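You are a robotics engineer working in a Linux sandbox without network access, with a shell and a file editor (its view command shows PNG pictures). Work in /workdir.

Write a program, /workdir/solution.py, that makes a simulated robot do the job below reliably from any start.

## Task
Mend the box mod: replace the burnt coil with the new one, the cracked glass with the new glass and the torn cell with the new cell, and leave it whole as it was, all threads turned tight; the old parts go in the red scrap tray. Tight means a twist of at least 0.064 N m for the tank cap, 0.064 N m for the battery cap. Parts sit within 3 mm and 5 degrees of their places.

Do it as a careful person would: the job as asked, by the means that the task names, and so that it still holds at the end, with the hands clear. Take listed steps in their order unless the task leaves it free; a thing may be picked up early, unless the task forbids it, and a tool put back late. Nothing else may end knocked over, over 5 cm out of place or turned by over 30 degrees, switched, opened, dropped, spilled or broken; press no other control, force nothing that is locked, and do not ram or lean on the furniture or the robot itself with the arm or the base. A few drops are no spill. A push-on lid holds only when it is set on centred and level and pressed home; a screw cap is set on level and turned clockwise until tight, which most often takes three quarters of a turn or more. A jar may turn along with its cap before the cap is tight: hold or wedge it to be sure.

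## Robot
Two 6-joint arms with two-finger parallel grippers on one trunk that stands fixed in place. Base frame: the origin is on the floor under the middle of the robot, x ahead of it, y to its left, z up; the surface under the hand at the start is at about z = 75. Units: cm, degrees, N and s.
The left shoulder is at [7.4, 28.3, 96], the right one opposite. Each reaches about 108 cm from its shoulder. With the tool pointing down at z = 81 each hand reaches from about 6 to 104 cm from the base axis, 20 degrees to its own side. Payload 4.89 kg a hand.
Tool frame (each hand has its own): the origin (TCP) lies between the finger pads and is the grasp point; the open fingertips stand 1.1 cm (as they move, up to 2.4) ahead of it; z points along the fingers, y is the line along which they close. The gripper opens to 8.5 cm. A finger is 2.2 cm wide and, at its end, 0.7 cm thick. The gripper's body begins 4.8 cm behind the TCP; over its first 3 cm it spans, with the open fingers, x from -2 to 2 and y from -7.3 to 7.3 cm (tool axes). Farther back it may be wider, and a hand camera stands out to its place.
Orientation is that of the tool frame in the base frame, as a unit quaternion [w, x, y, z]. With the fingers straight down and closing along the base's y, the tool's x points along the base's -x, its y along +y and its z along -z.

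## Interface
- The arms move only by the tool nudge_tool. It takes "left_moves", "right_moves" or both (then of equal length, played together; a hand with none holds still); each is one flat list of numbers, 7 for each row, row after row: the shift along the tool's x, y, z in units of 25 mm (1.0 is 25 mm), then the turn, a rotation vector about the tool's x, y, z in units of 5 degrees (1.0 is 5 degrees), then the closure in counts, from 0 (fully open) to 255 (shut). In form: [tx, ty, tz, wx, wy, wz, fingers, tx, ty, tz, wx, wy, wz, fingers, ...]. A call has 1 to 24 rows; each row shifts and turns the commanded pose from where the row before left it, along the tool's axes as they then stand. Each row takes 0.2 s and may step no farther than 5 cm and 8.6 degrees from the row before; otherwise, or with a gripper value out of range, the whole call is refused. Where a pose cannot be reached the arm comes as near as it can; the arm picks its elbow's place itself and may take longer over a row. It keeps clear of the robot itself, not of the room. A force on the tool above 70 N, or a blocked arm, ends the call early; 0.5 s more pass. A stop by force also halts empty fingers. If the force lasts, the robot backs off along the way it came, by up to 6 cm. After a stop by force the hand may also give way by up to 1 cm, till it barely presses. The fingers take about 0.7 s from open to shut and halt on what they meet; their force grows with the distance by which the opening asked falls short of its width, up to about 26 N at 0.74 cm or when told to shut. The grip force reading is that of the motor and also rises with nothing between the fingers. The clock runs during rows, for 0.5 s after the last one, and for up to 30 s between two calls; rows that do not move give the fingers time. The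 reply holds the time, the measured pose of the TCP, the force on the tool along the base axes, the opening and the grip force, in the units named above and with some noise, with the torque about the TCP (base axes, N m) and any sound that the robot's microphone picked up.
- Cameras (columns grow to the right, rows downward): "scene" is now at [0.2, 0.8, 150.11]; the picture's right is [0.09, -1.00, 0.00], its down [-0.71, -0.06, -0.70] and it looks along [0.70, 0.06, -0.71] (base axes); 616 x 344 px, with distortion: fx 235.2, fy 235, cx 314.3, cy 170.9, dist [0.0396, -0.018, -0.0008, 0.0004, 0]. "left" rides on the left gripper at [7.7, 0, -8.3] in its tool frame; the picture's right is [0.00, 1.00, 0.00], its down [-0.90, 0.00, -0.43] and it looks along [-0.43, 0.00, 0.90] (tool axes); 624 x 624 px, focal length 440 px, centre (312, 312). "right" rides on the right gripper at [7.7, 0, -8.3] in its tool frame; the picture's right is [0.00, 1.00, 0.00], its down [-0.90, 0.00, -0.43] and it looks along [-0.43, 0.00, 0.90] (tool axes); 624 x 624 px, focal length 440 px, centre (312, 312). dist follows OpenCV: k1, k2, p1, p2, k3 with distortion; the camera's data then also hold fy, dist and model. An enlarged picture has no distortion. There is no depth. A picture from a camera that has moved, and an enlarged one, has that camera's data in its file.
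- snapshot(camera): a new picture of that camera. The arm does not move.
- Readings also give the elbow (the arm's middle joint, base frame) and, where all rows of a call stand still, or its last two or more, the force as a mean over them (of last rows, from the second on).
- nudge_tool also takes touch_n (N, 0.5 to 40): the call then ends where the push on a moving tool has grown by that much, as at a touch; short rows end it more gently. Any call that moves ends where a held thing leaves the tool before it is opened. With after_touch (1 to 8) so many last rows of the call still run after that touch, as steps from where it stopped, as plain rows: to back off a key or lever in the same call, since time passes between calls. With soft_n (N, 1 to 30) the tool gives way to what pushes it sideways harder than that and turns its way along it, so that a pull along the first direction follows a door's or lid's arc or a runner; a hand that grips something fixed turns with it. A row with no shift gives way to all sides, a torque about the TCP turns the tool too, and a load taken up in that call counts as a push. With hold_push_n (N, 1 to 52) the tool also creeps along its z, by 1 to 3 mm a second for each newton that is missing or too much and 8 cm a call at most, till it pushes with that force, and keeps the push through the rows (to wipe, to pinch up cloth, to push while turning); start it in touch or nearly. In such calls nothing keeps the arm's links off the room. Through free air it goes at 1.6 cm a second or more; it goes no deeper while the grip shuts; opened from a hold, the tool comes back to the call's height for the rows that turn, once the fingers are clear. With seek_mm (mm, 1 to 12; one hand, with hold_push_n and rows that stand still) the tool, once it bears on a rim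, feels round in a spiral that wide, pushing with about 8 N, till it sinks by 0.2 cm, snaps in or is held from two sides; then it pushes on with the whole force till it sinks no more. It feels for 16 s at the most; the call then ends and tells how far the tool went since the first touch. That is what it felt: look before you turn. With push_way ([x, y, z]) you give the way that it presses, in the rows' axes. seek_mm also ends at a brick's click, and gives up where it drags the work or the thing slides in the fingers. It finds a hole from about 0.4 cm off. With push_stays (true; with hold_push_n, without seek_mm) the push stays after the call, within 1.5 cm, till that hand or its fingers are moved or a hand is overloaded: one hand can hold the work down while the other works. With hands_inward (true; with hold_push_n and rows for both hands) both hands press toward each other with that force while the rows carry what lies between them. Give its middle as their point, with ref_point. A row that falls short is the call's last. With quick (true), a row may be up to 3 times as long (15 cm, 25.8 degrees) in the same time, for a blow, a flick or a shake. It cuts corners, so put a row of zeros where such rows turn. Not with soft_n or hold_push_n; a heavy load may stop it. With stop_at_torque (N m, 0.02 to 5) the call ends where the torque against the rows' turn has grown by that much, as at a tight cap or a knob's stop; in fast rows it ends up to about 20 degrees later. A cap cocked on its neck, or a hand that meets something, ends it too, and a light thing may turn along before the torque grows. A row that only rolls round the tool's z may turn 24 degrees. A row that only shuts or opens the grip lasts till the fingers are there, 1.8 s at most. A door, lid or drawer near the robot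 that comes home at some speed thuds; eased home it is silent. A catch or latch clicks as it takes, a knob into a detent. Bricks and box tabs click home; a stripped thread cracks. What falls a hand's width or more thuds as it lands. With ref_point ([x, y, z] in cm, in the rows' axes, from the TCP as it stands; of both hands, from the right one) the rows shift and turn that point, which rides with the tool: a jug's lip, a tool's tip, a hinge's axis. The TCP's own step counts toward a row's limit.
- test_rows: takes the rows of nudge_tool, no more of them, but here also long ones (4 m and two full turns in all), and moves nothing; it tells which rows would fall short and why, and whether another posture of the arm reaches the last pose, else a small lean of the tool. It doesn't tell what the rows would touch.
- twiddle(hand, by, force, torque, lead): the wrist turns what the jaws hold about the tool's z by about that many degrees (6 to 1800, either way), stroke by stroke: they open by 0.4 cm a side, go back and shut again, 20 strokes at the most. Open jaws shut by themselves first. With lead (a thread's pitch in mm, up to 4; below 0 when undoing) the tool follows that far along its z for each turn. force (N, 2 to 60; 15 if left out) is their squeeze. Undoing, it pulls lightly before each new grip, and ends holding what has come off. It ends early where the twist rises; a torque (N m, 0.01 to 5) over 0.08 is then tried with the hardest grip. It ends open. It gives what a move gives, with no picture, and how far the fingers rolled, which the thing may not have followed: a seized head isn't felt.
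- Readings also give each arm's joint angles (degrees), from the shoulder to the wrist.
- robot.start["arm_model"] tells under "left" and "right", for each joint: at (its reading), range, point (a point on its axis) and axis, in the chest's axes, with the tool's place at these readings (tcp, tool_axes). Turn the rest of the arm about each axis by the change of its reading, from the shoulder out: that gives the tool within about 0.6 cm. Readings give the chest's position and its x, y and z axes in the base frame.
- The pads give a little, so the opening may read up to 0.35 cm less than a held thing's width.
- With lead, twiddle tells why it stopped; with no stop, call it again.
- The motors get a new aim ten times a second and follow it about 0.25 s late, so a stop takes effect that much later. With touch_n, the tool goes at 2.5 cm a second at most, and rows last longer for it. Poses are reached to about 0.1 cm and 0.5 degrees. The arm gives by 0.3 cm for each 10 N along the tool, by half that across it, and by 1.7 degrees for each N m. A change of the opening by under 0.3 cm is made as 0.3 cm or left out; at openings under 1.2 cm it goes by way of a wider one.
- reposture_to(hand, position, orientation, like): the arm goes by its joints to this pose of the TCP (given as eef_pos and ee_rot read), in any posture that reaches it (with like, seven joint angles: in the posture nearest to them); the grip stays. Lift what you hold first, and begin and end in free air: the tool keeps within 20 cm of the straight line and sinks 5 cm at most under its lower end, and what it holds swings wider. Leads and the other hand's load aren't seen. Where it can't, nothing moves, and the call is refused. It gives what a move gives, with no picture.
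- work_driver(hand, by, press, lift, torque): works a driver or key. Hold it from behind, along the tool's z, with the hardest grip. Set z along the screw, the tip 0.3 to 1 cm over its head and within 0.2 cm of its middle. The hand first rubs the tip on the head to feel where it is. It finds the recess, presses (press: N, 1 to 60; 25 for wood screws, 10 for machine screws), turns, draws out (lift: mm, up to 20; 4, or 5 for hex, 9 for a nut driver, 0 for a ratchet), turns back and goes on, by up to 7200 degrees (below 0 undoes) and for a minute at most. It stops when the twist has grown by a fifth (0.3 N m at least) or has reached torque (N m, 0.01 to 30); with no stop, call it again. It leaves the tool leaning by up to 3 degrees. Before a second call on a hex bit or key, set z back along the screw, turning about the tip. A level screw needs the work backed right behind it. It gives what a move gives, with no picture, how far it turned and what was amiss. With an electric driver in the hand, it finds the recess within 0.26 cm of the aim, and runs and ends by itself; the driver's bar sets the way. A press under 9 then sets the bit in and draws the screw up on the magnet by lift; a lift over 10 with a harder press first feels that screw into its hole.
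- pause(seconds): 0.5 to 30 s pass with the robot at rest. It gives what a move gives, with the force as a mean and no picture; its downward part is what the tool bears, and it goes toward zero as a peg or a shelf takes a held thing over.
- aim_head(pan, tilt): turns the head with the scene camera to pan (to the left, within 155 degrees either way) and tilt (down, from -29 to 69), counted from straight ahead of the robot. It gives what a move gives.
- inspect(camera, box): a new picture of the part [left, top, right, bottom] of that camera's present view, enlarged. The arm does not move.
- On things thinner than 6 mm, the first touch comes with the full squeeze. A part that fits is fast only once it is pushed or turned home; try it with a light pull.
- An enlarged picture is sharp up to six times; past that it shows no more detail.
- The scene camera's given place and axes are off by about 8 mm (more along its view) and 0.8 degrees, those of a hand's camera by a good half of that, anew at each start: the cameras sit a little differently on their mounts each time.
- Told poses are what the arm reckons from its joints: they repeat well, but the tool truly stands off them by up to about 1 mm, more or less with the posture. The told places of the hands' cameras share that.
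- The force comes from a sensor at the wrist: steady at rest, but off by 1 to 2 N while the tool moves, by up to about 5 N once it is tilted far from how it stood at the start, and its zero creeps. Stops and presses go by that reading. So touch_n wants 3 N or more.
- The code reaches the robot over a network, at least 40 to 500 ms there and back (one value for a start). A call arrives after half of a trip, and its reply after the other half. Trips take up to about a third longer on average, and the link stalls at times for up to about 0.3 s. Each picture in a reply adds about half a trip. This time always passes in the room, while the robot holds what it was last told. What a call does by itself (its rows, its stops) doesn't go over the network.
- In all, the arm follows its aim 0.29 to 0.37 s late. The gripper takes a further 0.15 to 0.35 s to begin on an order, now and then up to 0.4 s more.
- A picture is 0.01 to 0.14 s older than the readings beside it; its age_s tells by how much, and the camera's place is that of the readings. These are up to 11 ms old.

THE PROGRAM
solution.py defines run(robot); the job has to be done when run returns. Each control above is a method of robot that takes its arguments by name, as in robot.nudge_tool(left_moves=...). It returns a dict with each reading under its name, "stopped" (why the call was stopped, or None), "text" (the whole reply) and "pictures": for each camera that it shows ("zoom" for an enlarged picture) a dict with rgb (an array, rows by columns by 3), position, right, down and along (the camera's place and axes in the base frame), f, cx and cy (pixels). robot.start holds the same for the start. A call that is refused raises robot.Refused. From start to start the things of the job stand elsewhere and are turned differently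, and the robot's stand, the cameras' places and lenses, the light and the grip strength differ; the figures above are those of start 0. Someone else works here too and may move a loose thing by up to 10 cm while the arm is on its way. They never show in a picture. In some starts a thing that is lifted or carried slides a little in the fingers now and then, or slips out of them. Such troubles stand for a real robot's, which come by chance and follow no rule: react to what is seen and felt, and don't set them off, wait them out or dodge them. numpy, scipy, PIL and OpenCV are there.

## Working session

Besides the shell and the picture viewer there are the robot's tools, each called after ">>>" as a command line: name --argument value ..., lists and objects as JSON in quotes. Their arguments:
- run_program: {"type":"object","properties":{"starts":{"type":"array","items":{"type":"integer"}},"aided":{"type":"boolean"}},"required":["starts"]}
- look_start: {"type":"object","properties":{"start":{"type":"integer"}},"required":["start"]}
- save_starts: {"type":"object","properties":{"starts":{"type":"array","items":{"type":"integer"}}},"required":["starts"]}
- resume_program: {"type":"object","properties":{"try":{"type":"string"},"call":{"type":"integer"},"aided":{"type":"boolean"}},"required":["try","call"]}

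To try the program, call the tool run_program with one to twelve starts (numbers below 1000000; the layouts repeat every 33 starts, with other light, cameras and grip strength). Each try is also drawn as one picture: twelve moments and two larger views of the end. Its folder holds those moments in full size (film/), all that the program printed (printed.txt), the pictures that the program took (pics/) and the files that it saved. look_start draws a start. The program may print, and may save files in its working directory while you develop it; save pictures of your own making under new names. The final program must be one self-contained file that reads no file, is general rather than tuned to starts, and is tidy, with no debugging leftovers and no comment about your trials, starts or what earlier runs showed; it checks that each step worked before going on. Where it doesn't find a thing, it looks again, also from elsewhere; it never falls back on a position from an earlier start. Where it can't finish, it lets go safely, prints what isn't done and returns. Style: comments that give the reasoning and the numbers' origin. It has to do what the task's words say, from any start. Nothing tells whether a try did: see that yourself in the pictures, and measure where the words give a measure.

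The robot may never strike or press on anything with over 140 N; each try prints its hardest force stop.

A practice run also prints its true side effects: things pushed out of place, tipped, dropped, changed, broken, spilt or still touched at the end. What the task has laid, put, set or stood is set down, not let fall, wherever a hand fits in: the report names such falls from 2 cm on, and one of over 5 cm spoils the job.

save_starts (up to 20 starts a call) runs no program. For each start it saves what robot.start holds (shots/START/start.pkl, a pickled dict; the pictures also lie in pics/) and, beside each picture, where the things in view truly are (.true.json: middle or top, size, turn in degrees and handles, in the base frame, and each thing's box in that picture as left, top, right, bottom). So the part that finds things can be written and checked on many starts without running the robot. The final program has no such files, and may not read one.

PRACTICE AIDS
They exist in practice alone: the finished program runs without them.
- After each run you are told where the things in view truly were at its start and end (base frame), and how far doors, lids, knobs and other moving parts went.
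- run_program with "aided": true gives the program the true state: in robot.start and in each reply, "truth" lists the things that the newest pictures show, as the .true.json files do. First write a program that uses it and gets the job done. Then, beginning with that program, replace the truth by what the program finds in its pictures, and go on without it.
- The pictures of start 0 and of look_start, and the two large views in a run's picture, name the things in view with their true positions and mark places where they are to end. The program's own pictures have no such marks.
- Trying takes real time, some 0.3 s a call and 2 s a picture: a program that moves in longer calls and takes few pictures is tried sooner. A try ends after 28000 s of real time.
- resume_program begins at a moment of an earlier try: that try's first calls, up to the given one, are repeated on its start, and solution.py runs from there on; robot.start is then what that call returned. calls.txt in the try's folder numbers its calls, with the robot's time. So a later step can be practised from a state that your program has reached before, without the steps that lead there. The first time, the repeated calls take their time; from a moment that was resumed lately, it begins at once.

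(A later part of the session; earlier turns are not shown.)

```bash
cd /workdir; ./build.sh dev; cat src/00_head.py src/10_geometry.py src/20_vision.py
```

```text
1940 solution.py
"""Mends the box mod: a new coil, glass and cell, both caps tight, the old parts in the scrap tray.

The head camera gives the rough layout; all else is measured by fitting outlines of the parts to
enlarged pictures of the hand cameras.  Parts that lie, or that one arm can't carry all the way,
are stood up or handed over on the bare table in front of the mod.  The steps keep the order of the
card behind the work.  Each is checked by sight or feel, and is taken up again from a new look if it
failed or a thing was moved.  Units: cm, degrees, N, N m.
"""

import itertools

import cv2
import numpy as np
from scipy.spatial.transform import Rotation

X, Y, Z = np.eye(3)


class Trouble(Exception):
    """A step that could not be done; its text says which."""


class Mishap(Trouble):
    """Something is not as it was last seen; the step is tried again from a new look."""


# ---------------------------------------------------------------- geometry

def unit(v):
    return v / np.maximum(np.linalg.norm(v, axis=-1, keepdims=True), 1e-9)


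def turn(axis, degrees):
    """Rotation matrix; the axis's length multiplies the angle, so a rotation vector goes with 1."""
    return Rotation.from_rotvec(np.radians(degrees) * np.asarray(axis, float)).as_matrix()


def heading(degrees):
    """The level direction that has this bearing."""
    return turn(Z, degrees) @ X


def bearing(v):
    """Angle from x toward y."""
    return np.degrees(np.arctan2(v[1], v[0]))


def angle_between(a, b):
    return np.degrees(np.arccos(np.clip(unit(a) @ unit(b), -1, 1)))


def wrap(degrees):
    return (degrees + 180) % 360 - 180


def swing(a, b):
    """Rotation vector, in degrees, of the shortest turn from direction a to direction b."""
    return unit(np.cross(a, b)) * angle_between(a, b)


def flat(v):
    """Length of a vector's level part."""
    return np.hypot(v[0], v[1])


def grid(*axes):
    """All combinations of the values, one to a row."""
    return np.array(list(itertools.product(*axes)), float)


def downward(yaw, lean=0.0):
    """Fingers down, the camera looking along `yaw`; a positive lean lifts the camera's side."""
    return turn(Z, yaw) @ np.diag([-1.0, 1.0, -1.0]) @ turn(Y, lean)


class Pose:
    """A place with its axes; `a @ b` takes a pose or points b out of a's axes."""

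    def __init__(self, p=(0, 0, 0), R=np.eye(3)):
        self.p, self.R = np.array(p, float), np.array(R, float)
        self.x, self.y, self.z = self.R.T

    def __matmul__(self, other):
        if isinstance(other, Pose):
            return Pose(self @ other.p, self.R @ other.R)
        return np.asarray(other) @ self.R.T + self.p

    def inverse(self):
        return Pose(-self.R.T @ self.p, self.R.T)

    def shifted(self, d):
        return Pose(self.p + d, self.R)

    def raised(self, height):
        return self.shifted(height * Z)


FLIP = Pose(R=turn(X, 180))
SKIN = 0.012        # rays pass this deep through a solid, so that it doesn't hide its own surface


class Box:
    """A block between two corners, given in the axes of `pose`."""

    def __init__(self, pose, low, high):
        self.pose = pose @ Pose(np.add(low, high) / 2)
        self.half = np.abs(np.subtract(high, low)) / 2

    def excess(self, local):
        return np.abs(local) - self.half

    def distance(self, points):
        """Distance from the surface, below zero inside."""
        q = self.excess((points - self.pose.p) @ self.pose.R)
        return np.linalg.norm(np.maximum(q, 0), axis=-1) + np.minimum(q.max(-1), 0)

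    def slabs(self, start, way):
        way = np.where(np.abs(way) < 1e-9, 1e-9, way)
        reach = (self.half - SKIN) / np.abs(way)
        return -start / way - reach, -start / way + reach

    def passage(self, start, way):
        """The multiples of `way` at which rays (in the solid's own axes) go in and come out."""
        near, far = self.slabs(start, way)
        return near.max(-1), far.min(-1)

    def points(self, spacing):
        local = grid(*(np.linspace(-h, h, int(2 * h / spacing) + 2) for h in self.half))
        return self.pose @ local[(np.abs(local) > self.half - 1e-6).any(1)]


class Drum(Box):
    """A cylinder along the z of `pose`."""

    def __init__(self, pose, low, high, radius):
        super().__init__(pose, (-radius, -radius, low), (radius, radius, high))

    def excess(self, local):
        across = np.hypot(local[..., 0], local[..., 1])
        return np.stack([across, np.abs(local[..., 2])], -1) - self.half[1:]

    def passage(self, start, way):
        near, far = self.slabs(start, way)
        pairs = (way, way), (start, way), (start, start)
        ww, sw, ss = (u[..., 0] * v[..., 0] + u[..., 1] * v[..., 1] for u, v in pairs)
        ww = np.maximum(ww, 1e-12)
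        chord = np.sqrt(np.maximum(sw ** 2 - ww * (ss - (self.half[0] - SKIN) ** 2), 0))
        return np.maximum(near[..., 2], (-sw - chord) / ww), np.minimum(far[..., 2], (-sw + chord) / ww)

    def points(self, spacing):
        radius, _, ends = self.half
        angles = np.linspace(0, 2 * np.pi, max(12, int(2 * np.pi * radius / spacing)), endpoint=False)
        angle, z = grid(angles, np.linspace(-ends, ends, int(2 * ends / spacing) + 2)).T
        return self.pose @ np.c_[radius * np.cos(angle), radius * np.sin(angle), z]


def hull(solids):
    """Points all over some solids, so close that the thinnest part (1.2) can't slip between them."""
    return np.concatenate([solid.points(0.75 if solid.half.max() < 3.5 else 1.1) for solid in solids])


def clearance(points, solids, enough=10):
    """The least distance between points and solids, up to `enough`."""
    for solid in solids:
        near = np.linalg.norm(points - solid.pose.p, axis=-1) < np.linalg.norm(solid.half) + enough
        enough = solid.distance(points[near]).min(initial=enough)
    return enough


def hidden(points, eye, solids):
    """Which points the solids hide from an eye."""
    result = np.zeros(points.shape[:-1], bool)
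    for solid in solids:
        near, far = solid.passage((points - solid.pose.p) @ solid.pose.R, (eye - points) @ solid.pose.R)
        result |= np.maximum(near, 0) < np.minimum(far, 1)
    return result


# ---------------------------------------------------------------- pictures and edge fitting
# A model is a function of the eye's place (in the thing's own axes) that returns the edges seen
# from there as short pieces, an array [piece, point, xyz].  Contrast is averaged along each piece
# before it is judged, so a true edge stands out from the mat's waffle whatever its sign.

PIECE = 5                               # points to a piece
CLOSELY = 0.08, 0.05, 0.04, 0.03        # spans for the last fit of a thing already known to a millimetre


def line(a, b, pieces):
    t = np.linspace(0, 1, pieces * PIECE).reshape(pieces, PIECE, 1)
    return np.array(a) * (1 - t) + np.array(b) * t


def circle(z, radius, pieces=16):
    a = np.linspace(0, 2 * np.pi, pieces * PIECE, endpoint=False).reshape(pieces, PIECE)
    return np.stack([radius * np.cos(a), radius * np.sin(a), np.full_like(a, z)], -1)


class View:
    """An undistorted picture with its camera's pose and the solids that stand in its way."""

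    def __init__(self, picture, camera, screens=()):
        self.rgb = np.asarray(picture["rgb"], np.float32)
        self.f, self.centre = picture["f"], np.array([picture["cx"], picture["cy"]])
        self.size = np.array(self.rgb.shape[1::-1])
        self.camera, self.screens = camera, list(screens)
        self.cache = {}

    def project(self, points):
        """Pixel indices (column, row); the told centre counts from the first pixel's corner."""
        q = (points - self.camera.p) @ self.camera.R
        return self.centre - 0.5 + self.f * q[..., :2] / np.maximum(q[..., 2:], 1e-3)

    def on_level(self, pixels, z):
        """Where the rays through these pixels meet the level z."""
        q = (np.asarray(pixels) + 0.5 - self.centre) / self.f
        way = np.concatenate([q, np.ones_like(q[..., :1])], -1) @ self.camera.R.T
        return self.camera.p + way * (z - self.camera.p[2]) / np.minimum(way[..., 2:], -1e-3)

    def scale(self, point):
        """Pixels to the centimetre at a point."""
        return self.f / ((point - self.camera.p) @ self.camera.z)

    def inside(self, pixels, margin=2):
        return ((pixels > margin) & (pixels < self.size - 1 - margin)).all(-1)

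    def sample(self, image, pixels):
        count = pixels[..., 0].size
        rows = np.resize(pixels.astype(np.float32), (count // 1024 + 1, 1024, 2))    # remap limits its sides
        values = cv2.remap(image, rows, None, cv2.INTER_LINEAR, borderMode=cv2.BORDER_REPLICATE)
        return values.reshape(rows.shape[0] * 1024, -1)[:count].reshape(*pixels.shape[:-1], -1)

    def blurred(self, sigma):
        if sigma not in self.cache:
            self.cache[sigma] = cv2.GaussianBlur(self.rgb, (0, 0), sigma)
        return self.cache[sigma]

    def visible(self, model, pose):
        """The model's pieces that show in this picture, in the thing's own axes."""
        pieces = model(pose.inverse() @ self.camera.p)
        points = pose @ pieces
        shown = self.inside(self.project(points)) & ~hidden(points, self.camera.p, self.screens)
        return pieces[shown.all(1)]

    def normals(self, pixels):
        along = unit(np.gradient(pixels, axis=-2))
        return np.stack([-along[..., 1], along[..., 0]], -1)

    def contrast(self, points, blur):
        """How clearly each piece lies on an edge (0 to 1), for a blur in pixels.

        A step of 30 levels counts as clear, so that a glint weighs little more than a plain edge."""
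        blur = max(1, round(blur))
        pixels = self.project(points)
        across, image = self.normals(pixels) * blur, self.blurred(blur)
        step = (self.sample(image, pixels + across) - self.sample(image, pixels - across)).mean(-2)
        return np.tanh(np.linalg.norm(step, axis=-1) / 30)

    def nearest_edges(self, points, span):
        """For each piece the offset in pixels to the best edge within span, and its weight.

        Strong and near edges are preferred; a parabola through the peak gives the fraction of a pixel.
        The weight saturates from 5 levels to the pixel on, well above the pictures' grain."""
        pixels = self.project(points)
        offsets = np.arange(-span - 1, span + 1.1, 0.5)
        lanes = pixels[:, :, None] + self.normals(pixels)[:, :, None] * offsets[:, None]
        profile = self.sample(self.blurred(0.9), lanes).mean(1)
        slope, offsets = np.linalg.norm(profile[:, 2:] - profile[:, :-2], axis=-1), offsets[1:-1]
        before, here, after = slope[:, :-2], slope[:, 1:-1], slope[:, 2:]
        peaks = np.where((here >= before) & (here > after), here, 0)
        best = np.arange(len(slope)), np.argmax(np.sqrt(peaks) * np.exp(-(offsets[1:-1] / span) ** 2), 1)
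        bend = np.minimum(before + after - 2 * here, -1e-6)
        exact = offsets[1:-1] + 0.25 * np.clip((before - after) / bend, -1, 1)
        return exact[best], np.tanh(peaks[best] / 5)


def nudged(pose, step, axes):
    """A pose after a shift (cm) and a turn about its origin (degrees), both along `axes`."""
    return Pose(pose.p + axes @ step[:3], turn(axes @ step[3:], 1) @ pose.R)


def fit_edges(views, model, pose, doubt, spans, axes=np.eye(3)):
    """Draws a model onto the pictures' edges by robust least squares.

    doubt: how far the pose may be off in each of the six ways of nudged(); 0 holds that way.
    spans: how far (cm) edges are sought in each round.
    Returns the pose and the share of the model's pieces that have found an edge."""
    doubt, state, found = np.array(doubt, float), np.zeros(6), 0.0
    for span in spans:
        now = nudged(pose, state * doubt, axes)
        slopes, gaps, weights = [], [], []
        for view in views:
            pieces = view.visible(model, now)
            if not len(pieces):
                continue
            scale, pixels = view.scale(now.p), view.project(now @ pieces)
            gap, weight = view.nearest_edges(now @ pieces, max(2, round(span * scale)))
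            moved = [view.project(nudged(now, 0.01 * way, axes) @ pieces) - pixels for way in np.diag(doubt)]
            slopes.append((np.array(moved) * view.normals(pixels)).sum(-1).mean(-1).T / (0.01 * scale))
            gaps.append(gap / scale)
            weights.append(weight)
        if not gaps:
            break
        slopes, gaps, weights = np.vstack(slopes), np.hstack(gaps), np.hstack(weights)
        # Gaps far beyond the noise are other things' edges and lose their weight; `doubt` acts as a prior.
        noise, step = span / 3, np.zeros(6)
        for _ in range(6):
            trust = weights / (noise ** 2 + (gaps - slopes @ step) ** 2)
            step = np.linalg.solve((slopes.T * trust) @ slopes + np.eye(6), slopes.T @ (trust * gaps) - state)
        state += step
        found = float(np.mean(weights * (np.abs(gaps - slopes @ step) < span * 0.6)))
    return nudged(pose, state * doubt, axes), found
```

```bash
cd /workdir; cat src/30_arm.py src/40_things.py
```

```text
# ---------------------------------------------------------------- the arms

OPEN = 8.5          # the gripper's full opening
PAD = 1.1           # half the width of a finger
# The hand camera as told: at [7.7, 0, -8.3], tipped by 25.5 degrees toward the fingers.
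TOLD_MOUNT = Pose((7.68, 0, -8.31), turn(Y, -25.5) @ turn(Z, 90))


def tip_ahead(opening):
    """How far the fingertips stand ahead of the TCP: 1.1 open and up to 2.4, as they swing on links of 5.7."""
    return np.sqrt(5.7 ** 2 - (opening / 2 - 0.61) ** 2) - 3.28


def gripper(pose, opening, whole=True):
    """The gripper as blocks, sized as told and as it shows in the head camera.

    The pads and the fingers' backs and links are all that its own camera sees of it."""
    tip, gap, blocks = tip_ahead(opening), opening / 2, []
    for side in (-1, 1):
        blocks += [Box(pose, (-PAD, side * gap, tip - 3.75), (PAD, side * (gap + 0.7), tip)),
                   Box(pose, (-0.75, side * gap, tip - 3.75), (0.75, side * (gap + 1.4), tip - 0.6)),
                   Box(pose, (-1.4, side * gap, tip - 6), (1.4, side * (gap + 2.4), tip - 3.75))]
        if whole:
            blocks += [Box(pose, (-1.0, side * gap, -4.8), (1.0, side * (gap + 3.3), tip - 4.2)),       # outer links
                       Box(pose, (-1.8, side * gap, -4.8), (1.8, side * (gap + 1.4), tip - 5.9))]       # inner links
    if whole:
        blocks += [Box(pose, (-2, -7.3, -10), (2, 7.3, -4.8)),          # body
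                   Box(pose, (2, -3, -12.5), (9.8, 3, -7.6)),           # camera
                   Box(pose, (-5.7, -2, -12.5), (-2, 2, -7.7)),         # the block opposite it
                   Drum(pose, -28, -8, 4.5)]                            # wrist
    return blocks


def open_pads(eye):
    """Edges of the wide open pads: 0.66 thick, with a dark lining of 0.155 and corners of radius 0.5."""
    gap, tip, root, corner = 4.255, 1.105, -2.4, 0.5
    hub = np.array([PAD - corner, 0, tip - corner])
    way = (hub - eye) * [1, 0, 1]
    crest = hub + corner * turn(Y, np.degrees(np.arccos(-corner / np.linalg.norm(way)))) @ unit(way)
    one = np.concatenate([line((PAD, gap + 0.657, root), (PAD, gap + 0.657, hub[2]), 8),
                          line((PAD, gap + 0.155, root), (PAD, gap + 0.155, hub[2]), 6),
                          line((-PAD, gap, root), (-PAD, gap, hub[2] - 0.1), 8),
                          line((-0.5, gap, tip), (0.5, gap, tip), 4),
                          line(crest + (gap + 0.15) * Y, crest + (gap + 0.55) * Y, 2)])
    return np.concatenate([one, one * [1, -1, 1]])


class Arm:
    def __init__(self, robot, name, readings):
        self.robot, self.name, self.readings = robot, name, readings
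        self.side = 1 if name == "left" else -1
        self.shoulder = np.array([6.0, 42.0 * self.side, 96.0])     # on the first joint's axis
        self.mount = TOLD_MOUNT
        self.asked = OPEN       # the opening that goes with each row
        self.heard = ""         # sounds since this was last cleared
        self.part = None        # what the fingers hold
        self.unloaded = 0.0     # the upward force read just before they closed on it; the sensor's zero creeps

    # Readings: both arms share the newest reply.

    def read(self, what):
        return np.array(self.readings[f"{self.name}_{what}"], float)

    @property
    def pose(self):
        return Pose(self.read("eef_pos"), Rotation.from_quat(np.roll(self.read("ee_rot"), -1)).as_matrix())

    @property
    def opening(self):
        return float(self.read("grip_width"))

    def note(self, reply):
        self.readings.update(reply)
        self.heard += "".join(row for row in reply["text"].splitlines() if row.startswith("heard"))
        return reply

    def rest(self):
        """Lets the arm come to rest; returns the upward force on the tool and the clockwise twist that it gives.

        0.6 s covers the arm's lag (0.37 s) and a picture's age (0.14 s)."""
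        self.note(self.robot.pause(seconds=0.6))
        return self.read("contact_force")[2], self.read("ft_torque")[2]

    # Reach, with the lengths of robot.start["arm_model"]: the wrist's centre is 24.2 behind the
    # TCP, 13.4 beside the arm's plane and 10 past the end of two links of 42.5 and 39.2.

    def wrist(self, pose):
        """The centres of the last three joints, from the hand back to the forearm's end."""
        centre = pose.p - 24.2 * pose.z
        out = centre - self.shoulder
        across = heading(bearing(out) + 90 + self.side * np.degrees(np.arcsin(min(1, 13.4 / flat(out)))))
        back = centre - 10 * unit(np.cross(pose.z, across))
        return np.array([centre, back, back + 13.4 * self.side * across])

    def posture(self, pose):
        """Distance from the shoulder to the forearm's end, and the last joint's angle."""
        centre, back, end = self.wrist(pose)
        ahead = unit(centre - back)
        return np.linalg.norm(end - self.shoulder), bearing([-pose.x @ ahead, pose.x @ np.cross(ahead, pose.z)])

    def reaches(self, pose):
        """Keeps 0.4 short of the straight arm (81.7), clear of the folded one, and within the last joint's turn."""
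        stretch, roll = self.posture(pose)
        return 25 < stretch < 81.3 and abs(roll) < 168

    def across(self, pose):
        """How far a pose lies on the other arm's ground, which begins 20 past the middle."""
        return max(0, -20 - self.side * pose.p[1])

    def drawn_in(self, pose):
        """The pose, drawn level toward the shoulder until the arm reaches it."""
        inward = unit((self.shoulder - pose.p) * [1, 1, 0])
        for _ in range(200):
            if self.posture(pose)[0] <= 81.0:
                break
            pose = pose.shifted(0.3 * inward)
        return pose

    # Moves.

    def path(self, start, goal, step=4.0):
        """Poses along a straight line, within a row's limits of 5 cm and 8.6 degrees.

        The roll goes the way round that the last joint allows."""
        tilt = swing(start.z, goal.z)
        twist = bearing((turn(tilt, 1) @ start.R).T @ goal.x)
        twist += 360 * round((self.posture(goal)[1] - self.posture(start)[1] - twist) / 360)
        count = int(max(np.linalg.norm(goal.p - start.p) / step, np.hypot(np.linalg.norm(tilt), twist) / 8)) + 1
        return [Pose(start.p + t * (goal.p - start.p), turn(tilt, t) @ start.R @ turn(Z, twist * t))
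                for t in np.arange(1, count + 1) / count]

    def rows(self, rows, **stops):
        """Plays rows of shift (cm) and turn (degrees) in the tool's axes; tells whether they were cut short.

        nudge_tool counts in 2.5 cm, 5 degrees and 255ths of the opening, and takes 24 rows to a call."""
        closure = float(np.clip(255 * (1 - self.asked / OPEN), 0, 255))
        rows = [[*np.divide(row[:3], 2.5), *np.divide(row[3:], 5), closure] for row in rows]
        for first in range(0, len(rows), 24):
            moves = [float(value) for row in rows[first:first + 24] for value in row]
            if self.note(self.robot.nudge_tool(**{self.name + "_moves": moves}, **stops))["stopped"]:
                return True
        return False

    def follow(self, poses, **stops):
        steps = [a.inverse() @ b for a, b in zip([self.pose] + poses, poses)]
        return self.rows([[*s.p, *Rotation.from_matrix(s.R).as_rotvec(degrees=True)] for s in steps], **stops)

    def move(self, *goals, step=4.0, **stops):
        """Goes straight from goal to goal in rows of `step`; tells whether that was cut short."""
        poses = [self.pose]
        for goal in goals:
            poses += self.path(poses[-1], goal, step)
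        return self.follow(poses[1:], **stops)

    def settle(self, goal, within=0.03):
        """Corrects the pose to within the coil's play; the joints ignore very small steps, so each has a 2 mm hop."""
        for _ in range(3):
            if flat(self.pose.p - goal.p) < within and angle_between(self.pose.z, goal.z) < 0.4:
                break
            self.move(goal.raised(0.2))
            self.move(goal)

    def fingers(self, opening):
        self.asked = opening
        self.rows([[0] * 6])

    # The hand's camera.

    def picture(self, box):
        return self.robot.inspect(camera=self.name, box=[int(v) for v in box])["pictures"]["zoom"]

    def view(self, point, radius):
        """An enlarged picture of what lies within radius of a point."""
        self.rest()
        # The camera has 624 pixels a side and a focal length of 440; a box of 104 is the sixfold limit.
        q = (self.pose @ self.mount).inverse() @ point
        half = np.clip(440 * radius / q[2], 52, 312)
        centre = np.clip(312 + 440 * q[:2] / q[2], half, 624 - half)
        picture = self.picture(np.r_[centre - half, centre + half])
        # The picture's axes are told with more digits than the tool's quaternion.
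        axes = np.array([picture["right"], picture["down"], picture["along"]]).T @ TOLD_MOUNT.R.T
        tool = Pose(self.pose.p, Rotation.from_matrix(axes).as_matrix())
        view = View(picture, tool @ self.mount, gripper(tool, self.opening, whole=False))
        view.tool = tool
        return view

    def calibrate(self):
        """Finds how the camera really sits (up to 1 cm off the told place) from its view of the open pads.

        They lie in the picture's lower corners.  Returns the share of their edges that was found."""
        self.rest()
        views = [View(self.picture(box), TOLD_MOUNT) for box in ((0, 340, 260, 600), (364, 340, 624, 600))]
        shifts = grid(*[np.arange(-1.4, 1.41, 0.1)] * 3)
        pieces = open_pads(TOLD_MOUNT.p)[::2, ::4]
        score = sum(view.contrast(pieces[half] + shifts[:, None, None], 4).sum(1)
                    for view, half in zip(views, (pieces[:, 0, 1] < 0, pieces[:, 0, 1] > 0)))
        pads, found = fit_edges(views, open_pads, Pose(shifts[np.argmax(score)]), [0.3] * 3 + [1] * 3,
                                (0.1, 0.08, 0.05, 0.03, 0.02, 0.02))
        self.mount = pads.inverse() @ TOLD_MOUNT
        return found


# ---------------------------------------------------------------- the things and how to find them

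def ramp(value, low, high):
    return np.clip((value - low) / (high - low), 0, 1)


def colour_map(view, name, grown=0):
    """How much each pixel has of a colour (0 to 1), spread outward by `grown` pixels.

    Colours are log ratios against green, counted from the bright grey of table and mat,
    which takes out shade and the camera's colour cast.  Each ramp rises from the nearest
    other colour on the bench to the thing's own."""
    if "tints" not in view.cache:
        logs = np.log(view.blurred(1.2) + 10)
        tints = np.dstack([logs[..., 0] - logs[..., 1], logs[..., 2] - logs[..., 1], logs[..., 1]])
        grey = tints[np.abs(tints[..., :2]).max(-1) < 0.35]
        if len(grey) > 500:
            tints -= np.median(grey[grey[:, 2] >= np.percentile(grey[:, 2], 60)], 0)
        view.cache["tints"] = cv2.split(tints)
    if name not in view.cache:
        red, blue, light = view.cache["tints"]
        peak = light + np.maximum(0, np.maximum(red, blue))
        view.cache[name] = np.float32({
            "red": lambda: ramp(np.minimum(red, red + 1.5 * blue), 0.15, 0.55),
            "orange": lambda: ramp(np.minimum(1.5 * red, -blue), 0.08, 0.35) * ramp(light + red, -1.0, -0.6),
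            # Against the picture's own ground, as the tray's floor may fill it.
            "dark": lambda: ramp(np.percentile(peak, 70) - peak, 0.3, 0.8),
            "green": lambda: ramp(np.minimum(-red, -blue), 0.1, 0.4),
            "teal": lambda: ramp(-red - 1.2 * np.abs(blue), 0.15, 0.5),
            "blue": lambda: ramp(np.minimum(blue, -3 * red), 0.25, 0.45),
            "black": lambda: ramp(-light, 0.9, 1.6) * ramp(np.maximum(np.abs(red), np.abs(blue)), 0.5, 0.3),
            # The holder's deep blue and the mod's teal pale at their edges, so their neighbourhood doesn't count.
            "pale blue": lambda: (ramp(-red, 0.02, 0.14) * ramp(blue, -0.04, 0.02) * ramp(light, -1.1, -0.7)
                                  * ramp(cv2.dilate(np.maximum(blue, -red), np.ones((7, 7))), 0.44, 0.32)),
        }[name]())
    if (name, grown) not in view.cache:
        view.cache[name, grown] = cv2.dilate(view.cache[name], np.ones((2 * grown + 1,) * 2))
    return view.cache[name, grown]


def patches(view, colour, size, level):
    """Points on a level where a patch of a colour, about `size` in radius, stands out; with its strength."""
    share = cv2.resize(colour_map(view, colour), None, fx=0.25, fy=0.25, interpolation=cv2.INTER_AREA)
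    points = view.on_level(4 * np.indices(share.shape)[::-1].transpose(1, 2, 0) + 1.5, level)
    share = share * ~hidden(points, view.camera.p, view.screens)
    # The surround counts for more than the middle, so that a wide field of the colour is no patch.
    sigma = 0.2 * size * view.scale(view.on_level(view.size / 2, level))
    strength = cv2.GaussianBlur(share, (0, 0), sigma) - 1.3 * cv2.GaussianBlur(share, (0, 0), 3 * sigma)
    peaks = (strength > 0.002) & (strength == cv2.dilate(strength, np.ones((int(4 * sigma) | 1,) * 2)))
    return sorted(zip(strength[peaks], points[peaks]), key=lambda patch: -patch[0])


class Shape:
    """A turned part.  Its profile runs from bottom to top as (z, radius), z counted from its middle;
    a colour after a corner is that of the band from there to the next corner."""

    def __init__(self, profile, plain=0.48, hollow=False):
        self.profile, self.hollow = profile, hollow
        self.plain = plain      # share of its edges that proves it; higher for a form that chance matches easily
        self.bands = [(a[0], a[1], b[0], b[1], a[2] if len(a) > 2 else None) for a, b in zip(profile, profile[1:])]
        self.half = max(corner[0] for corner in profile)
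        self.radius = max(corner[1] for corner in profile)
        self.colour = next((band[4] for band in self.bands if band[4]), None)

    def solids(self, pose):
        rising = [band for band in self.bands if band[2] > band[0]]
        runs = [(radius, list(run)) for radius, run in itertools.groupby(rising, lambda band: min(band[1], band[3]))]
        return [Drum(pose, run[0][0], run[-1][2], radius) for radius, run in runs]

    def unhidden(self, points, eye):
        return ~hidden(points, eye, [] if self.hollow else self.solids(Pose()))

    def edges(self, eye):
        """A ring at each corner of the profile, and the outlines of the longer bands."""
        pieces = [circle(z, r, int(6 + 10 * r)) for z, r, *_ in self.profile if r > 0]
        for z0, r0, z1, r1, _ in self.bands:
            if z1 - z0 > 0.45 and flat(eye) > 2 * r0:
                for side in (-1, 1):
                    out = heading(bearing(eye) + side * np.degrees(np.arccos(r0 / flat(eye))))
                    pieces.append(line(r0 * out + z0 * Z, r1 * out + z1 * Z, int((z1 - z0) / 0.4) + 1))
        pieces = np.concatenate(pieces)
        return pieces[self.unhidden(pieces, eye).all(1)]

    def paint(self, eye):
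        """Spots on the bands of the main colour that face an eye."""
        spots = []
        for z0, r0, z1, r1, colour in self.bands:
            if colour == self.colour:
                count = int(np.hypot(z1 - z0, r1 - r0) / 0.5) + 1
                for t in (np.arange(count) + 0.5) / count:
                    ring = circle(z0 + t * (z1 - z0), r0 + t * (r1 - r0), 4).reshape(-1, 3)
                    normal = unit((z1 - z0) * unit(ring * [1, 1, 0]) + (r0 - r1) * Z)
                    spots.append(ring[(normal * unit(eye - ring)).sum(1) > 0.2])
        spots = np.concatenate(spots)
        return spots[self.unhidden(spots, eye)]


class Block:
    """A box by its sides and the heights of its foot and top.  Its edges are those of the top,
    short of the corners by `rounding`."""

    hollow = False

    def __init__(self, depth, width, low, high, colour=None, rounding=0.0):
        self.x, self.y, self.low, self.high = depth / 2, width / 2, low, high
        self.colour, self.rounding = colour, rounding

    def solids(self, pose):
        return [Box(pose, (-self.x, -self.y, self.low), (self.x, self.y, self.high))]

    def covers(self, pose, point, margin):
        return bool((np.abs((pose.inverse() @ point)[:2]) < (self.x + margin, self.y + margin)).all())

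    def edges(self, eye):
        x, y, z, short = self.x, self.y, self.high, self.rounding
        half = np.concatenate([line((x, short - y, z), (x, y - short, z), int(2 * y)),
                               line((short - x, y, z), (x - short, y, z), int(2 * x))])
        return np.concatenate([half, half * [-1, -1, 1]])


class Tray(Block):
    WALL = 1.1          # the walls slope inward by this much

    def solids(self, pose):
        x, y = self.x, self.y
        return [Box(pose, side * np.array([*corner, 0]) + self.low * Z, (side * x, side * y, self.high))
                for side in (-1, 1) for corner in ((x - self.WALL, -y), (-x, y - self.WALL))]


class Assembly:
    """Shapes that are fitted as one; each is given with its pose in the whole."""

    colour = None

    def __init__(self, members, screens):
        self.members = members
        self.screens = screens + [solid for shape, at in members if not shape.hollow for solid in shape.solids(at)]

    def edges(self, eye):
        pieces = np.concatenate([at @ shape.edges(at.inverse() @ eye) for shape, at in self.members])
        return pieces[~hidden(pieces, eye, self.screens).any(1)]


# Sizes as measured in enlarged pictures.  Blocks count their heights from the table; the mat adds 0.3.
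MAT = 0.3
CRADLE = Block(9, 13, MAT, 3.7)
BODY = Block(3, 6.8, 1.1, 8.3)
HOLDER = Block(6, 15, MAT, 1.7, "blue")
TRAY = Tray(11, 15, MAT, 2.8, "red", rounding=1.5)
TRAY_FLOOR = 0.7
TANK_BASE = Shape([(-0.8, 1.25), (0.4, 1.25), (0.4, 1.02), (0.8, 1.02), (0.8, 0.63)])
COLLAR = Shape([(-0.2, 1.15), (0.2, 1.15), (0.2, 0.98)])
OLD_COIL = Shape([(-1.3, 0), (-1.3, 0.5), (-1.2, 0.6, "dark"), (1.2, 0.6), (1.3, 0.5), (1.3, 0.3), (1.3, 0)], 0.55)
NEW_COIL = Shape([(-1.3, 0), (-1.3, 0.5), (-1.2, 0.6), (-1.0, 0.6, "red"), (-0.87, 0.6), (0.95, 0.6, "red"),
                  (1.08, 0.6), (1.2, 0.6), (1.3, 0.5), (1.3, 0.3), (1.3, 0)], 0.6)
OLD_GLASS, NEW_GLASS = (
    Shape([(-1.4, 1.05, tint), (-1.4, 1.25, tint), (1.4, 1.25, tint), (1.4, 1.05)], 0.5, hollow=True)
    for tint in ("orange", "pale blue"))
OLD_CELL = Shape([(-3.25, 0), (-3.25, 0.9, "orange"), (3.15, 0.9), (3.15, 0.34), (3.25, 0.34), (3.25, 0)])
NEW_CELL = Shape([(-3.25, 0), (-3.25, 0.9, "green"), (2.02, 0.9), (3.15, 0.9), (3.15, 0.34), (3.25, 0.34), (3.25, 0)])
TANK_CAP = Shape([(-1.9, 0), (-1.9, 0.7), (-1.1, 0.7), (-1.1, 1.0), (-0.7, 1.0), (-0.7, 1.25), (0.57, 1.25),
                  (0.75, 1.1), (0.75, 0.75, "black"), (1.92, 0.63, "black"), (1.92, 0.39, "black"), (1.92, 0)])
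BATTERY_CAP = Shape([(-1.15, 0, "black"), (-1.15, 1.35, "black"), (1.05, 1.35, "black"), (1.15, 1.25, "black"),
                     (1.15, 0)], 0.65)


def likeness(views, shape, pose, blur, shifts=np.zeros((1, 3)), turns=np.eye(3)[None]):
    """How well the pictures show the shape, by edges and by colour (each 0 to 1), at each
    of many small changes of a pose; blur is in cm."""
    edges, paint = [], []
    for view in views:
        def placed(points):
            return np.einsum("nij,mj->nmi", turns @ pose.R, points.reshape(-1, 3)) + (pose.p + shifts)[:, None]
        pieces = view.visible(shape.edges, pose)[:, ::2]
        spots = view.visible(lambda eye: shape.paint(eye)[:, None], pose) if shape.colour else []
        if len(pieces):
            points = placed(pieces)
            edges.append(view.contrast(points.reshape(len(points), *pieces.shape), blur * view.scale(pose.p)))
        if len(spots):
            colour = colour_map(view, shape.colour, int(0.8 * blur * view.scale(pose.p)))
            paint.append(view.sample(colour, view.project(placed(spots)))[..., 0])
    return tuple(np.hstack(found).mean(1) if found else np.zeros(len(shifts)) for found in (edges, paint))


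def polish(views, shape, pose, spread, tilt):
    """Improves a pose by ever narrower scatters of trials."""
    scatter = np.random.default_rng(1)      # seeded, so that the same pictures give the same answer
    for size in (1, 0.7, 0.5, 0.3, 0.2):
        steps = scatter.normal(size=(200, 5)) * size * np.r_[np.ones(3) * spread, tilt, tilt]
        turns = Rotation.from_rotvec(steps[:, 3:] @ pose.R.T[:2], degrees=True).as_matrix()
        score = sum(likeness(views, shape, pose, 0.02 + 0.05 * size, steps[:, :3], turns))
        step = steps[np.argsort(score)[-6:]].mean(0)
        pose = Pose(pose.p + step[:3], turn(step[3:] @ pose.R.T[:2], 1) @ pose.R)
    return pose


def best_fit(views, shape, starts, doubt):
    """Fits a part's edges from several starts, since its rings let a fit lock in more than one place.

    Returns the best pose with the shares of its edges and of its colour that were found.  Where less than
    half of the part is in sight, what is out of sight counts as not found.  Edges are the finer
    evidence, so colour only settles near ties."""
    fits = []
    for start in starts:
        pose, found = fit_edges(views, shape.edges, start, doubt, (0.1, *CLOSELY[1:]))
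        seen = np.mean([len(view.visible(shape.edges, pose)) / len(shape.edges(pose.inverse() @ view.camera.p))
                        for view in views])
        fits.append((pose, found * min(1, 2 * seen), likeness(views, shape, pose, 0.06)[1][0]))
    return max(fits, key=lambda fit: fit[1] + 0.3 * fit[2])


def search(views, shape, around, levels, tilts):
    """The best fit for a shape that rests on one of the levels near a point, its axis at one of the tilts."""
    steps = np.arange(-1.6, 1.61, 0.2)      # a patch of colour lies up to half a small part off its middle
    shifts, trials = grid(steps, steps, [0]), []
    for level, tilt in grid(levels, tilts):
        height = shape.half * abs(np.cos(np.radians(tilt))) + shape.radius * np.sin(np.radians(tilt))
        for yaw in range(0, 360, 15) if tilt % 180 else [0]:
            pose = Pose((around[0], around[1], level + height), turn(Z, yaw) @ turn(Y, tilt))
            score = sum(likeness(views, shape, pose, 0.09, shifts))
            trials.append((score.max(), pose.shifted(shifts[np.argmax(score)])))
    # A squat part looks much alike from all sides, so the trials that are followed up have to differ.
    starts = []
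    for _, pose in sorted(trials, key=lambda trial: -trial[0]):
        if all(angle_between(pose.z, other.z) > 20 or abs(pose.p[2] - other.p[2]) > 1 for other in starts):
            starts.append(pose)
    poses = [polish(views, shape, pose, 0.13, 5) for pose in starts[:6]]
    return best_fit(views, shape, poses + [pose @ FLIP for pose in poses], (0.1, 0.1, 0.1, 4, 4, 4))


def ports_show(views, pose, height=0.43, size=0.22):
    """How clearly a coil's round ports show on its upper half: they mark the end that belongs up.

    height, size: of a port over the coil's middle, and its radius.  Glints run the whole length of
    the metal, so only a port's two ends along the axis count."""
    across = np.linspace(-0.1, 0.1, PIECE)
    arc = np.sqrt(size ** 2 - across ** 2)
    heights = height + np.array([arc + 0.035, arc - 0.035, 0.035 - arc, -0.035 - arc])
    port = np.stack(np.broadcast_arrays(np.sqrt(0.6 ** 2 - across ** 2), across, heights), -1)
    total = 0
    for view in views:
        facing = bearing(pose.inverse() @ view.camera.p)
        trials = np.array([port @ turn(Z, facing + a).T + z * Z
                           for a, z in grid(np.arange(-55, 56, 5), np.arange(-0.06, 0.07, 0.02))])
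        light = view.sample(view.blurred(0.9), view.project(pose @ trials)).mean(-1)
        steps = np.hstack([light[:, 1] - light[:, 0], light[:, 2] - light[:, 3]])
        total += max(np.percentile(steps, 25, axis=1).max(), np.percentile(-steps, 25, axis=1).max())
    return total / len(views)


def bore_shows(views, pose, half=BATTERY_CAP.half, radii=(1.22, 0.95)):
    """Over zero where a part's open end is the pose's lower one, below zero where it is the upper.

    radii: of a ring on the rim and of one in the bore.  A bore is at most half as bright (a log ratio
    of 0.7) and a closed end is evenly lit (0), so 0.3 parts the two."""
    total = 0
    for view, end in itertools.product(views, (-1, 1)):
        face = pose @ (half * end * Z)
        if end * pose.z @ unit(view.camera.p - face) > 0.25:
            rim, bore = (view.sample(view.blurred(0.9), view.project(face + circle(0, r, 6) @ pose.R.T)).mean(-1) + 5
                         for r in radii)
            total -= end * (np.median(np.log(rim / bore)) - 0.3)
    return total


def upside_down(view, shape, pose):
    """Whether a standing part shows the wrong end: the cap its bore, the coil none, the cell its sleeve."""
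    if shape is NEW_CELL:
        collar = view.visible(lambda eye: shape.paint(eye)[:, None], pose @ FLIP)[:, 0] * (1, -1, -1)
        collar = view.project(pose @ collar[collar[:, 2] > 2.4])        # the white band begins at 2.02
        return len(collar) > 0 and view.sample(colour_map(view, shape.colour), collar).mean() > 0.5
    return (shape is BATTERY_CAP and bore_shows([view], pose) < -0.1
            or shape is NEW_COIL and bore_shows([view], pose @ FLIP, shape.half, (0.42, 0.18)) < 0)
```

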